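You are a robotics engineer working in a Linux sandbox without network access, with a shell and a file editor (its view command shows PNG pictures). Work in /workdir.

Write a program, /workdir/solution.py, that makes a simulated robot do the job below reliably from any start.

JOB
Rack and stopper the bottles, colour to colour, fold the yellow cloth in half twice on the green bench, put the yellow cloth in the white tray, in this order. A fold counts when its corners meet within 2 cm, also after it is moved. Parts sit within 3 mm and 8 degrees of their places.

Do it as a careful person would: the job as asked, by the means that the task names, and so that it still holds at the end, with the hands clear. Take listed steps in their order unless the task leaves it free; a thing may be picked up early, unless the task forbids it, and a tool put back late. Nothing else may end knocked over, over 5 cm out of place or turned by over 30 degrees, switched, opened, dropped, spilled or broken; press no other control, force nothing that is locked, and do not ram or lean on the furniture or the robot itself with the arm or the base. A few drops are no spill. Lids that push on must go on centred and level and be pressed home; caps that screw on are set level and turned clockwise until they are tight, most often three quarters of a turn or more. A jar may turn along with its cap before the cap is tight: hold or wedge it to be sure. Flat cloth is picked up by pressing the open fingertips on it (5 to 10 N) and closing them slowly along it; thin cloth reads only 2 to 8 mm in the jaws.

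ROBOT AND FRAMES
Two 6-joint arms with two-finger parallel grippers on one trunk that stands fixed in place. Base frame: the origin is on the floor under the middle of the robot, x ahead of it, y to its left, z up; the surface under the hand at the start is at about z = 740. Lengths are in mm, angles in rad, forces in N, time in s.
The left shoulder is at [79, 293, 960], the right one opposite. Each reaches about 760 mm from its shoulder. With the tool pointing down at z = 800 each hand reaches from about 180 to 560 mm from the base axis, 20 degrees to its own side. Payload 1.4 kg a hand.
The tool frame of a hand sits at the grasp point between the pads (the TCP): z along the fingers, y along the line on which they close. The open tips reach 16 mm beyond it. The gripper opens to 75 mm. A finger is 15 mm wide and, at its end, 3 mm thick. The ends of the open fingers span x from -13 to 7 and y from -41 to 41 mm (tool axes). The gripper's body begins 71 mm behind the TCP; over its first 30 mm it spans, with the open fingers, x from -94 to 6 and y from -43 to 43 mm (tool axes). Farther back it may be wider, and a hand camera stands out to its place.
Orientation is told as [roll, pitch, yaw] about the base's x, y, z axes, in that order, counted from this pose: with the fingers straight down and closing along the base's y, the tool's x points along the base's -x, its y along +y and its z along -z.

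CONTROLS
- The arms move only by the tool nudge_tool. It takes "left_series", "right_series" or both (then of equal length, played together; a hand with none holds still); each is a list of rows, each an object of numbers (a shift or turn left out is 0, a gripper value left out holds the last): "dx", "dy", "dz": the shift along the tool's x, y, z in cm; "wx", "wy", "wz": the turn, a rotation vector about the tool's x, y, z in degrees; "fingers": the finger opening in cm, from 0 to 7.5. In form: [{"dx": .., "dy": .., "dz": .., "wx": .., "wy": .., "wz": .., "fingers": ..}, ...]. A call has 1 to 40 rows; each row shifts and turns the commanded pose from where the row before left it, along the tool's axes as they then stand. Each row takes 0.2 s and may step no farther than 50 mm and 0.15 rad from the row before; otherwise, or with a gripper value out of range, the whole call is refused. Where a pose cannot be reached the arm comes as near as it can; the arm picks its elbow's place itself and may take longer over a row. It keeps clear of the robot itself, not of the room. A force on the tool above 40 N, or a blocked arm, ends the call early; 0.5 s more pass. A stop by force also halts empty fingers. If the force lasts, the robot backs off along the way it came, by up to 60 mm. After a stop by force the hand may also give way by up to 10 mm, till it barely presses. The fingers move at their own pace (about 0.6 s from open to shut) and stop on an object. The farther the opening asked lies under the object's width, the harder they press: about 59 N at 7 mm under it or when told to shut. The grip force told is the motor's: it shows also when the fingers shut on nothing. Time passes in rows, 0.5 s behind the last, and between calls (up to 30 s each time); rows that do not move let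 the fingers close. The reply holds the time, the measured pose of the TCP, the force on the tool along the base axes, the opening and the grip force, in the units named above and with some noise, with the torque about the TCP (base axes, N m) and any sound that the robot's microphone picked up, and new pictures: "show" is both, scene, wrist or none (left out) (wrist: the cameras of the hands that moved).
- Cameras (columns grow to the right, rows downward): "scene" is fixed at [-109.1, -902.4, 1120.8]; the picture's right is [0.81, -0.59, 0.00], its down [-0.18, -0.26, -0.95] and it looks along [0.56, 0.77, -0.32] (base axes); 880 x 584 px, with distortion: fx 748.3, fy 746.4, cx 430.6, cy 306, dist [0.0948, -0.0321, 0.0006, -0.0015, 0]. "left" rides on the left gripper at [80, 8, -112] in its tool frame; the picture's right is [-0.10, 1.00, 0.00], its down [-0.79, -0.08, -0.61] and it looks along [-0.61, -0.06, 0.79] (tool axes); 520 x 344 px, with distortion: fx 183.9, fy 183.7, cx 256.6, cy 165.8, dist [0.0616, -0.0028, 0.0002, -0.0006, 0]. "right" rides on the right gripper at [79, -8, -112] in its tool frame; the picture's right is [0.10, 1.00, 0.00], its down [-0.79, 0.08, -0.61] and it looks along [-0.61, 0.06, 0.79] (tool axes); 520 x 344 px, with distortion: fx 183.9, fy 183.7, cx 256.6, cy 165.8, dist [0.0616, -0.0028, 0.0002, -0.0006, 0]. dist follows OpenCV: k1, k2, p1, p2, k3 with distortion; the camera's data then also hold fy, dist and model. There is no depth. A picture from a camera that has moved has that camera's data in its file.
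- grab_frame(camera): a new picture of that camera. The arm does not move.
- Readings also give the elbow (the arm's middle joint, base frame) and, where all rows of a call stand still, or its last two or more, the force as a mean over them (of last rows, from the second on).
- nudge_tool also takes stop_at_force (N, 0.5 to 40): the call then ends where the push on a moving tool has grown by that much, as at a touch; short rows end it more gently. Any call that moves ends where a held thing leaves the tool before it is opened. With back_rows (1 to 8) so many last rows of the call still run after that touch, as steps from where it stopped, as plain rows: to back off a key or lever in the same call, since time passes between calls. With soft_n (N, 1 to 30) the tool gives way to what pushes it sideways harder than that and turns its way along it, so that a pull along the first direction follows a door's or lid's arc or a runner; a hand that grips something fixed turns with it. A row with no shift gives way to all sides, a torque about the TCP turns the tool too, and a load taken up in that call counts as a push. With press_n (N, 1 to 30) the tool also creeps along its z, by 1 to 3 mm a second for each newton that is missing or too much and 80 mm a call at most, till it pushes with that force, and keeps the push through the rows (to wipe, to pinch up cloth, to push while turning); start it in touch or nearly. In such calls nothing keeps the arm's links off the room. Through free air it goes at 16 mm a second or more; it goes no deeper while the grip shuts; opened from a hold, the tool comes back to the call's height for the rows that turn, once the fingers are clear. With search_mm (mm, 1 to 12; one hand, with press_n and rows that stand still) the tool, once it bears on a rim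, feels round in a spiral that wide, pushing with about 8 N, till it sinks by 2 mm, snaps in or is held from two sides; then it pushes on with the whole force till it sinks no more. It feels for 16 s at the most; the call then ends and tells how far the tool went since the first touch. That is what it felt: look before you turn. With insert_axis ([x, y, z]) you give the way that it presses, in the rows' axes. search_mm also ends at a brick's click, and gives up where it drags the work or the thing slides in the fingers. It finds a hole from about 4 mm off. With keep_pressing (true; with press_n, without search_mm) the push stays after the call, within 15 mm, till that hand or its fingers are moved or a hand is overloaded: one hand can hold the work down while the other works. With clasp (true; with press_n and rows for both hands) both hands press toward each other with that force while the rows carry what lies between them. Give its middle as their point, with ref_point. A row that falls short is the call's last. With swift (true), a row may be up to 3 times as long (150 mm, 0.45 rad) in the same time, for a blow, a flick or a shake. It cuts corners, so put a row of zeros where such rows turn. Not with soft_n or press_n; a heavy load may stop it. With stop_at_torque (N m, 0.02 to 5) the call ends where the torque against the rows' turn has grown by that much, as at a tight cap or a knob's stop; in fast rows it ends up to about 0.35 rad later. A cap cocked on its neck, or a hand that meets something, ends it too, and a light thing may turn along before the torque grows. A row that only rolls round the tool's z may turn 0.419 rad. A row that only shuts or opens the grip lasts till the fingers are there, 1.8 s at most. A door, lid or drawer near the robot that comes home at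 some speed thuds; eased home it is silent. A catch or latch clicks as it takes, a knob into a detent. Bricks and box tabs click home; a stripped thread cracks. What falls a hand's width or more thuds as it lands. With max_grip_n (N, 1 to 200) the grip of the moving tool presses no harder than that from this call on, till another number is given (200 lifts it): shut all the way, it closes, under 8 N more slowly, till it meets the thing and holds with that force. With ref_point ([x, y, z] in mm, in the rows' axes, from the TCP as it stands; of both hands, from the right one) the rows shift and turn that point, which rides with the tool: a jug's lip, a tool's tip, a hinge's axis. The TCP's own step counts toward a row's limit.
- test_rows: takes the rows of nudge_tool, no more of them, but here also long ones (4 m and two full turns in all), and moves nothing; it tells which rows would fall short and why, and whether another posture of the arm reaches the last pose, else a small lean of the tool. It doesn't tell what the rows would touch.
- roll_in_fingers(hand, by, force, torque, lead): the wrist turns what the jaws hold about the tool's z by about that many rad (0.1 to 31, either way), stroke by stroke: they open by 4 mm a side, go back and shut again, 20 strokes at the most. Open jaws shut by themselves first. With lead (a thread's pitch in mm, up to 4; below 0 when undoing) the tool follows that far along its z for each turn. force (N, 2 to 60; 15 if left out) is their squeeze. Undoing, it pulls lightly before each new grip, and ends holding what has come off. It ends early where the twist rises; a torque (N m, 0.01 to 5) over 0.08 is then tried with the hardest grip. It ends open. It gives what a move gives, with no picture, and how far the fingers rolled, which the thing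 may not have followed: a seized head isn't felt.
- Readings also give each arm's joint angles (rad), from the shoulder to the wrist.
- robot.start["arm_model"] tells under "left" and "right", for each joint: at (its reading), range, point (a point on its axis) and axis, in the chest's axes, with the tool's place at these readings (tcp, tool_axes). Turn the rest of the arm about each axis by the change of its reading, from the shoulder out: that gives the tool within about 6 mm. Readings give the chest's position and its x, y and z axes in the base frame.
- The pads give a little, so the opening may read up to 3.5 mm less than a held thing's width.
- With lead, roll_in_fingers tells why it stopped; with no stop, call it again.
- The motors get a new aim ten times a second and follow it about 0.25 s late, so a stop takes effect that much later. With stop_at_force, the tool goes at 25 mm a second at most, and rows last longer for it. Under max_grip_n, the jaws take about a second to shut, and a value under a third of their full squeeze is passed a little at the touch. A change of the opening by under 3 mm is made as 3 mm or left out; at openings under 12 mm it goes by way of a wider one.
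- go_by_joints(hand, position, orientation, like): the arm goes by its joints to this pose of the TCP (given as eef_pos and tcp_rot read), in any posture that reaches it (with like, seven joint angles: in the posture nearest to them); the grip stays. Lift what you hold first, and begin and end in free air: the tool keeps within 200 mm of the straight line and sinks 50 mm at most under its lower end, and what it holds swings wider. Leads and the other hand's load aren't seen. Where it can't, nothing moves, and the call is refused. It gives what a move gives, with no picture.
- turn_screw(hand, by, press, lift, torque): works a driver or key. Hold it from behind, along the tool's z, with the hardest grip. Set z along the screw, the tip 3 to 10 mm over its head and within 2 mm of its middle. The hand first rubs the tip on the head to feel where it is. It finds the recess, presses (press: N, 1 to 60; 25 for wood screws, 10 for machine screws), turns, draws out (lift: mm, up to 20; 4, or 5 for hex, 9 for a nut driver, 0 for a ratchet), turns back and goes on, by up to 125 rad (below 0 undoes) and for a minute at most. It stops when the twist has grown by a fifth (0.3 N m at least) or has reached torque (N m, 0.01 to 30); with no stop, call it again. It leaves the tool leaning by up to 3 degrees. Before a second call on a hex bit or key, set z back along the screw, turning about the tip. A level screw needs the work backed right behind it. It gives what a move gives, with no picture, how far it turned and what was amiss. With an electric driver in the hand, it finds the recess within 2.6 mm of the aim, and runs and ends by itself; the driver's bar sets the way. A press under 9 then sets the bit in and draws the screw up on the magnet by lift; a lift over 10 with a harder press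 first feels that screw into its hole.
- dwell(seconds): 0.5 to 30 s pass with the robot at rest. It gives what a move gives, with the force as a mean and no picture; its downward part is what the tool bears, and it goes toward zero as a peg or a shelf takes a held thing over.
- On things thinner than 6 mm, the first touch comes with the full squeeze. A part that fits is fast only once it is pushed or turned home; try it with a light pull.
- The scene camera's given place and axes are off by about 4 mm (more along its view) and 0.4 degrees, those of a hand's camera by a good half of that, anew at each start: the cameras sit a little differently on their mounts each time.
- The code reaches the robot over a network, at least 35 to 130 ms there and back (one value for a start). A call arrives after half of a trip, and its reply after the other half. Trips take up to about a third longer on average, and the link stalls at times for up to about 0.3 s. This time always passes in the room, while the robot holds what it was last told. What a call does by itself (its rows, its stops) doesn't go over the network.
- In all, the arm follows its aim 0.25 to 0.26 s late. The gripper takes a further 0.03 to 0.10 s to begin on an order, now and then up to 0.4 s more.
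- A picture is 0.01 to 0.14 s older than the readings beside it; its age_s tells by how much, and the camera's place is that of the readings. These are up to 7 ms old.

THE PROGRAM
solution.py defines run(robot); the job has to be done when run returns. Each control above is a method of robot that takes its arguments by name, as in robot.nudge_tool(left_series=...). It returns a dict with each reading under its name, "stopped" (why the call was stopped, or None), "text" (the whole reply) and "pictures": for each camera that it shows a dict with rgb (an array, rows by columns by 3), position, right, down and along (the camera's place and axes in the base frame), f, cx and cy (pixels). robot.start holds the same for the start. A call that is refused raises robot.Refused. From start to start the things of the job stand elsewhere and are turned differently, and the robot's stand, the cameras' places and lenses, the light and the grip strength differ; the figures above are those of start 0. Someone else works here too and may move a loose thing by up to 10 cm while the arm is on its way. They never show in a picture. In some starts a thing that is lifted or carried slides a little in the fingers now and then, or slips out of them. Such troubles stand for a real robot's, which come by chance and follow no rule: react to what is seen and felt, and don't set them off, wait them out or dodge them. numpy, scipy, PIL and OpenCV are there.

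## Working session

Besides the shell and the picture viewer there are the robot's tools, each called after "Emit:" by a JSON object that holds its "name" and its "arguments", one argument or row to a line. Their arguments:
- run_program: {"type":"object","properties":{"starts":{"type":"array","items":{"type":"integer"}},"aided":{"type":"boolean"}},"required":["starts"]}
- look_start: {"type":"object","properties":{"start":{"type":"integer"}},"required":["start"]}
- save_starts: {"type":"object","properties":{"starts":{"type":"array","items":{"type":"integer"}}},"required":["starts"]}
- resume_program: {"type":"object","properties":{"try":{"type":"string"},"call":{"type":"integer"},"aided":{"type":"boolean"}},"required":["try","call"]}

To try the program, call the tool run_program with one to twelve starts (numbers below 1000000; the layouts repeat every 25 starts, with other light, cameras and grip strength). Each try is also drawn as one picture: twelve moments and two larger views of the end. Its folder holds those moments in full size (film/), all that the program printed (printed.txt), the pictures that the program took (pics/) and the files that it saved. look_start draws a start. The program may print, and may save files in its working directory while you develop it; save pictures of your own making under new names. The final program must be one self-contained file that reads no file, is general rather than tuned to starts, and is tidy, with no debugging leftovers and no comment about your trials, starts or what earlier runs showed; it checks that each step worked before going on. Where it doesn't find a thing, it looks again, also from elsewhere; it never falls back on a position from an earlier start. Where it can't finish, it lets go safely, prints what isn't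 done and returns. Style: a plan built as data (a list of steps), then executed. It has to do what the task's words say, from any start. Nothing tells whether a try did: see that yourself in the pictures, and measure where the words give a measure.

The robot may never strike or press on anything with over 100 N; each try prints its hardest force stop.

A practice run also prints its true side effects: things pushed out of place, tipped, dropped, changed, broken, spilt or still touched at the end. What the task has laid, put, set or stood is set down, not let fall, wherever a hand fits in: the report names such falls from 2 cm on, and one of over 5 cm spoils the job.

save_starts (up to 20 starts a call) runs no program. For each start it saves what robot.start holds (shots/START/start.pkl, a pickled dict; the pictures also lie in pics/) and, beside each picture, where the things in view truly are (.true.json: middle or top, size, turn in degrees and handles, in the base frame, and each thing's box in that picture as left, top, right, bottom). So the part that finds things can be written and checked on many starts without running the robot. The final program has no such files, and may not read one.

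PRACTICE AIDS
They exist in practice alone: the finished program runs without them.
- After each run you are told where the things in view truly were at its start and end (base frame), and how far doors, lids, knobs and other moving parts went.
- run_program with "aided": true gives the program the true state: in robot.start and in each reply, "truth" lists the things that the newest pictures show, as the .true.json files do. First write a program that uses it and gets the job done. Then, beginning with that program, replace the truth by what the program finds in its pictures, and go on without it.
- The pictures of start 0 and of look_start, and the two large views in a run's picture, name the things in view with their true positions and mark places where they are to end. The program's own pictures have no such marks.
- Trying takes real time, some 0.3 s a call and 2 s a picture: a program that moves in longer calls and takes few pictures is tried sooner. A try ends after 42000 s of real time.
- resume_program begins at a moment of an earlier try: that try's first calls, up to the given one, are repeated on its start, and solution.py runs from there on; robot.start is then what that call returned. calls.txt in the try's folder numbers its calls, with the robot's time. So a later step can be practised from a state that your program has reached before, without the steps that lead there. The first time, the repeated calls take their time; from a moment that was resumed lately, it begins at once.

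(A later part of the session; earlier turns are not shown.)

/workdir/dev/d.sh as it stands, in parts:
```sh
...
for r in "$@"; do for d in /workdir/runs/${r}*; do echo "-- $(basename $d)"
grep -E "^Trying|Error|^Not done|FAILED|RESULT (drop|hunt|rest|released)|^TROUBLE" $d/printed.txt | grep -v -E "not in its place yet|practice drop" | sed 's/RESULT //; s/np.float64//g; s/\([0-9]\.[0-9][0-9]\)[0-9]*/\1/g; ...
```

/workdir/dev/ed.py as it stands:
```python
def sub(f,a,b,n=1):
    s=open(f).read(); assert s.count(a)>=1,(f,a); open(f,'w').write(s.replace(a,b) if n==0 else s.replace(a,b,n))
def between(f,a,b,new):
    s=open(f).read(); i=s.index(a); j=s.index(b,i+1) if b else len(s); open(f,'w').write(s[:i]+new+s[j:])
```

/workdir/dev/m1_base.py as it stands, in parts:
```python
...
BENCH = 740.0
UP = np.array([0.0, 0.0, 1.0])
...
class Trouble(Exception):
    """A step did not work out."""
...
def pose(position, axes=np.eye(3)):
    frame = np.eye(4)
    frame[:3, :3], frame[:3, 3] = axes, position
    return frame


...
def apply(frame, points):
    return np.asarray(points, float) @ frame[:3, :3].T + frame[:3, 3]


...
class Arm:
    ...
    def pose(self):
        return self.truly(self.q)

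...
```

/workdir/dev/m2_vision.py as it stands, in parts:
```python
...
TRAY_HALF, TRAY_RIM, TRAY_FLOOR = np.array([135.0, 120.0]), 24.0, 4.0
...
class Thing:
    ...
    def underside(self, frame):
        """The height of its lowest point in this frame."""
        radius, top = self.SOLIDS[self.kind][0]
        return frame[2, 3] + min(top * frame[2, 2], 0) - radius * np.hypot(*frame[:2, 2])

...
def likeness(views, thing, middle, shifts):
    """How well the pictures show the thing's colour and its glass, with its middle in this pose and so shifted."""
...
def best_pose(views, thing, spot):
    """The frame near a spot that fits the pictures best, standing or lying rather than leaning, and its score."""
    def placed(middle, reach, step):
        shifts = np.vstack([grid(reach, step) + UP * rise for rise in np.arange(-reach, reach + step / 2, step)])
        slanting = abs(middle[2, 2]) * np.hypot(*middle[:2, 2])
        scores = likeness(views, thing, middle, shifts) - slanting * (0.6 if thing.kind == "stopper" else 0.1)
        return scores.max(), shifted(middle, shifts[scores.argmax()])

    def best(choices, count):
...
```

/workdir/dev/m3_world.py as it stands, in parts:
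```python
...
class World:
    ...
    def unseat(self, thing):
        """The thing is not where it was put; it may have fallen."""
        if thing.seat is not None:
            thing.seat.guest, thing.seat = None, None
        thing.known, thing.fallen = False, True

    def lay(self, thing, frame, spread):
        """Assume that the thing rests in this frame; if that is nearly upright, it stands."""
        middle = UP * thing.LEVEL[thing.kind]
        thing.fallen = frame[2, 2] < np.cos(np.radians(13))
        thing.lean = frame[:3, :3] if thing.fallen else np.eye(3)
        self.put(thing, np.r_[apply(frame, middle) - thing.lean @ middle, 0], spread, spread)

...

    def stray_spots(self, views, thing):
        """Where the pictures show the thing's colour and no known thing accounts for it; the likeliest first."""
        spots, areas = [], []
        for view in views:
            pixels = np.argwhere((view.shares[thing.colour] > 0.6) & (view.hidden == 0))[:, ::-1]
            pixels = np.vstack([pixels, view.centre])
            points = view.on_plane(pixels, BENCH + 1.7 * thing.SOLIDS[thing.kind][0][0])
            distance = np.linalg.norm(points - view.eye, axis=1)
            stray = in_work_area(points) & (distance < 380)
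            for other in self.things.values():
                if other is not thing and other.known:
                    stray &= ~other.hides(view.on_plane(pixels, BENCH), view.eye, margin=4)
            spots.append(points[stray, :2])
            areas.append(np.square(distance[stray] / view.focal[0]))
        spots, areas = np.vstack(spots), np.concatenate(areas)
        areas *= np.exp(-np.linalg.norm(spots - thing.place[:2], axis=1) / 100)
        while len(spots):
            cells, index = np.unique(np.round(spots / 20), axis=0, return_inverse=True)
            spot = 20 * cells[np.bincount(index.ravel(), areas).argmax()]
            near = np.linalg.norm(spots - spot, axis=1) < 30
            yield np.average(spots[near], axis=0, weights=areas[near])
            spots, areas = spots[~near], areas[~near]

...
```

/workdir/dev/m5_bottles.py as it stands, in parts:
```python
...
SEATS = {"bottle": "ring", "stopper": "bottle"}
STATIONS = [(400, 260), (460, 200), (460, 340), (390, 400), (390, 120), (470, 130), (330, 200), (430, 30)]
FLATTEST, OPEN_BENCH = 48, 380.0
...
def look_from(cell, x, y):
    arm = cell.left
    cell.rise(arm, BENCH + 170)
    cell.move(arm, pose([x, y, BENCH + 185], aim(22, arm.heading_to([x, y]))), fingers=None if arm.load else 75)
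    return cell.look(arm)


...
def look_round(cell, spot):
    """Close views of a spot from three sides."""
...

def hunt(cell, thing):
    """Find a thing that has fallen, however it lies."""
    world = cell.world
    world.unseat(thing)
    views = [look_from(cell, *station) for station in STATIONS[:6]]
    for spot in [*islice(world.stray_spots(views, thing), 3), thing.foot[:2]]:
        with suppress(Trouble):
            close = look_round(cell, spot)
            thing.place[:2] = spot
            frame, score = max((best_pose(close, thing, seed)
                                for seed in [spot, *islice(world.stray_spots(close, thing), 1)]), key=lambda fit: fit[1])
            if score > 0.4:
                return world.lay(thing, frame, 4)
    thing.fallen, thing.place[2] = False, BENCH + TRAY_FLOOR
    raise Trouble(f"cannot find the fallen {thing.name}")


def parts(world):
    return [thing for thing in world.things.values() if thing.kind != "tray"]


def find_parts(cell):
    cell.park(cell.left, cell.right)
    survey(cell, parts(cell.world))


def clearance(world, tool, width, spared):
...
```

View /workdir/pics/a.png

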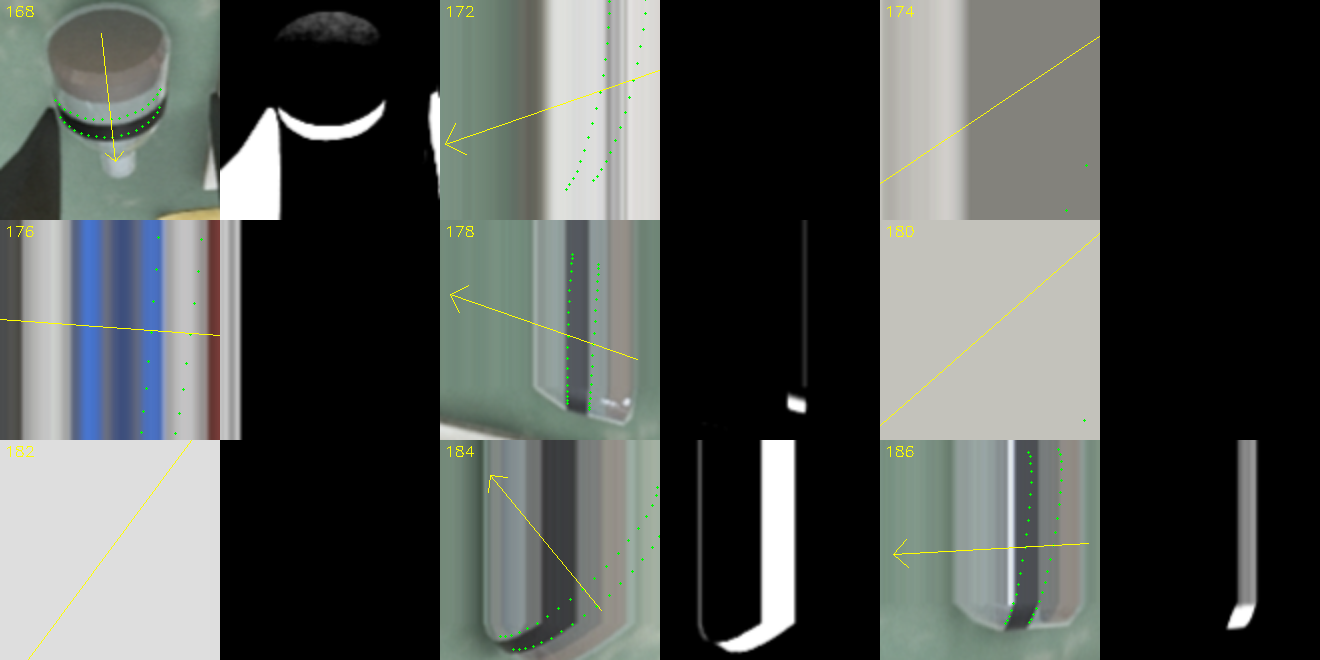

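```bash
cd /workdir/dev; python3 - <<'P'
from ed import *
f='m5_bottles.py'
sub(f,'''(470, 130), (330, 200), (430, 30)]''','''(470, 130), (310, 200), (430, 30), (310, 390)]''')
between(f,'def hunt(','def parts(','''def hunt(cell, thing):
    """Find a thing that has fallen, however it lies."""
    world, found = cell.world, [(None, 0.4)]
    last, was_seen_there = apply(thing.frame, UP * thing.LEVEL[thing.kind])[:2], thing.known
    world.unseat(thing)

    def spots():
        if was_seen_there:
            yield last
        yield from islice(world.stray_spots([look_from(cell, *station) for station in STATIONS], thing, last), 4)
        yield last

    for spot in spots():
        with suppress(Trouble):
            views = look_round(cell, spot)
            found += [best_pose(views, thing, seed) for seed in [spot, *islice(world.stray_spots(views, thing, spot), 1)]]
        frame, score = max(found, key=lambda each: each[1])
        if score > 0.62:
            break
    if frame is None:
        thing.fallen, thing.place[2] = False, BENCH + TRAY_FLOOR
        raise Trouble(f"cannot find the fallen {thing.name}")
    world.lay(thing, frame, 4)


''')
sub('m3_world.py','def stray_spots(self, views, thing):','def stray_spots(self, views, thing, expected):')
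sub('m3_world.py','spots - thing.place[:2], axis=1) / 100)','spots - expected, axis=1) / 100)')
sub('m2_vision.py','''        scores = likeness(views, thing, middle, shifts) - slanting * (0.6 if thing.kind == "stopper" else 0.1)
''','''        scores = likeness(views, thing, middle, shifts) - slanting * (0.6 if thing.kind == "stopper" else 0.1)
        scores *= thing.underside(middle @ pose(-UP * thing.LEVEL[thing.kind])) + shifts[:, 2] > BENCH - 6
''')
P
ls ../runs/130_start180; grep -h -E "RESULT (half|pinch 2|quarter|end)" ../runs/12[89]*/printed.txt | sed 's/RESULT //; s/np.float64//g; s/\([0-9]\.[0-9]\)[0-9]*/\1/g; s/  */ /g' | awk '{printf "%s ", $0} /^end/{print ""}' | sed -E 's/half \[[^]]*\] ([-0-9.]+) at \[[^]]*\] rel /h\1 /; s/FAR 3[0-9]+ pinch 2 \[\[0\]\]/p/; s/ 10 true//; s/quarter \[0\]/q/; s/at \[[^]]*\] rel //g; s/, /,/g' | cut -c1-220
```

```text
calls.txt
film
film.png
frozen.pkl
log.pkl
pics
printed.txt
solution.py
h-0.6 [[-4,-336,0],[1,-340,4],[4,-1,1]] p 5.6 [[9,19],[9,22],[9,-23],[10,-22]] q -23.8 [[-6,-4,0],[-3,-9,-1],[2,1,2]] FAR 12 end [[-3,-1,-1],[1,-3,-2],[2,0,2]] FAR 6 
h1.4 [[2,-338,0],[8,-339,4],[1,-1,2]] p 5.1 [[6,20],[5,21],[6,-17],[6,-18]] q -10.0 [[-6,-1,-2],[5,-11,-3],[3,-3,1]] FAR 15 end [[-6,-1,-2],[4,-7,-3],[4,-4,1]] FAR 12 
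h-0.1 [[-8,-337,0],[0,-338,3],[2,1,2]] p 5.3 [[11,23],[11,25],[10,-20],[9,-19]] q -16.0 [[-12,2,0],[-3,-7,-1],[2,2,2]] FAR 14 end [[-10,2,0],[-2,-2,-1],[5,-1,2]] FAR 15 
h0.0 [[-3,-337,0],[2,-338,3],[2,1,2]] p 4.9 [[10,23],[10,25],[7,-18],[7,-17]] q -16.1 [[-9,0,-1],[-3,-7,-2],[2,0,1]] FAR 11 end [[-6,0,-1],[0,-3,-2],[6,-4,2]] FAR 13 
h1.5 [[3,-336,0],[10,-338,3],[3,1,2]] p 5.3 [[9,21],[9,23],[9,-23],[10,-21]] q -23.5 [[-4,-4,-2],[0,-8,-3],[2,-1,1]] FAR 9 end [[-2,1,-1],[2,-1,-2],[2,1,2]] FAR 5 
h-0.5 [[-14,-337,0],[-5,-338,3],[1,1,2]] p 5.4 [[11,20],[11,22],[9,-20],[9,-20]] q -15.7 [[-10,1,1],[-5,-8,0],[2,-1,2]] FAR 12 end [[-10,0,0],[-3,-4,-1],[6,-2,1]] FAR 16 
h-1.3 [[-12,-338,0],[-7,-339,4],[1,0,2]] p 5.0 [[14,22],[14,22],[11,-20],[10,-19]] q -14.8 [[-11,1,0],[-3,-7,-1],[2,-1,2]] FAR 13 end [[-10,1,0],[-2,-3,-1],[4,-4,2]] FAR 15 
h0.1 [[2,-337,0],[5,-340,4],[2,-2,1]] p 3.5 [[8,20],[9,22],[36,-40],[30,-30]] q -22.3 [[0,-7,0],[1,-10,-1],[3,-1,2]] FAR 10 end [[2,-1,-1],[4,-2,-2],[4,0,2]] FAR 5 
h0.5 [[0,-337,0],[6,-339,3],[2,0,2]] p 5.4 [[9,21],[9,22],[12,-24],[11,-23]] q -23.5 [[-5,-3,-1],[-2,-7,-2],[2,2,2]] FAR 11 end [[-3,-1,-1],[1,-3,-2],[3,0,2]] FAR 7 
h1.2 [[2,-337,0],[10,-338,3],[3,0,2]] p 5.1 [[9,20],[9,21],[10,-19],[10,-19]] q -15.2 [[-9,-1,-1],[-3,-8,-2],[1,2,1]] FAR 11 end [[-5,0,-1],[1,-3,-2],[4,0,2]] FAR 9 
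h0.6 [[0,-337,0],[7,-338,3],[4,0,2]] p 3.5 [[13,22],[13,23],[49,-43],[48,-42]] q -22.0 [[-2,-5,-1],[2,-9,-2],[4,2,2]] FAR 12 end [[0,-2,-1],[2,-4,-2],[2,0,2]] FAR 6 
```

```bash
cd /workdir; ls dev; cat dev/build.sh; wc -l dev/m*.py
```

```text
build.sh
c.sh
c1.py
c2.py
c3.py
c4.py
c5.py
cal1.py
cal2.py
cal3.py
cal4.py
cal5.py
cal6.py
d.sh
d1.py
d2.py
dbg.py
e1.py
e10.py
e11.py
e12.py
e13.py
e14.py
e2.py
e3.py
e4.py
e5.py
e5b.py
e6.py
e6b.py
e7.py
e8.py
e9.py
ed.py
f1.py
f2.py
g.sh
g1.py
g10.py
g11.py
g12.py
g13.py
g14.py
g15.py
g16.py
g17.py
g18.py
g19.py
g2.py
g3.py
g4.py
g5.py
g6.py
g7.py
g8.py
g9.py
h.sh
hooks.py
kin0.py
l2.sh
last.sh
log0.py
m.sh
m1_base.py
m2_vision.py
m3_world.py
m4_motion.py
m5_bottles.py
m6_cloth.py
m7_plan.py
old
p.sh
par.py
plot.py
poses5.pkl
pre.py
qc5.pkl
r.sh
raw.py
s.sh
sc.py
sh.py
sheet.py
sv.py
t_a.py
t_b.py
t_c.py
t_f.py
t_f2.py
t_fall.py
t_fall2.py
t_fall3.py
t_fall4.py
t_fall5.py
t_ik.py
t_j.py
t_k.py
t_l.py
t_m.py
t_p.py
t_q.py
t_r.py
t_r2.py
t_reach.py
t_s.py
t_tray.py
t_tray2.py
t_tray3.py
t_w.py
t_wb.py
t_wb2.py
t_wb3.py
t_x.py
two.py
v.py
v.sh
v3.py
v3.sh
v4.py
v5.py
vis0.py
w.py
way.py
x_cloth.py
#!/bin/bash
# build.sh final | build.sh "tail files" [run call]
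cd /workdir/dev
if [ "$1" = final ]; then cat m[0-9]_*.py > ../solution.py
else (cat m[0-9]_*.py | sed 's/^def run(robot):/def main(robot):/'; cat hooks.py $1) > ../solution.py; fi
if [ -n "$2" ]; then python3 - $2 $3 >> ../solution.py <<'P'
import sys,pickle,glob,zlib,base64
d=glob.glob('/workdir/runs/%s*'%sys.argv[1])[0]; s=dict(pickle.load(open(d+'/log.pkl','rb'))[0][2]); p=s.pop('pictures',None)
if p:
    from dbg import colour_gains; s['gains']={k:colour_gains(p[k]).tolist() for k in ('left','right')}
s.setdefault('gains',dict(left=[1,1,1],right=[1,1,1]))
print('SNAPSHOT = %r'%base64.b64encode(zlib.compress(pickle.dumps((pickle.load(open(d+'/frozen.pkl','rb'))[int(sys.argv[2])],s)))).decode())
P
fi
python3 -m py_compile ../solution.py && wc -l ../solution.py; date
  247 dev/m1_base.py
  364 dev/m2_vision.py
  381 dev/m3_world.py
  119 dev/m4_motion.py
  416 dev/m5_bottles.py
  323 dev/m6_cloth.py
   78 dev/m7_plan.py
 1928 total
```

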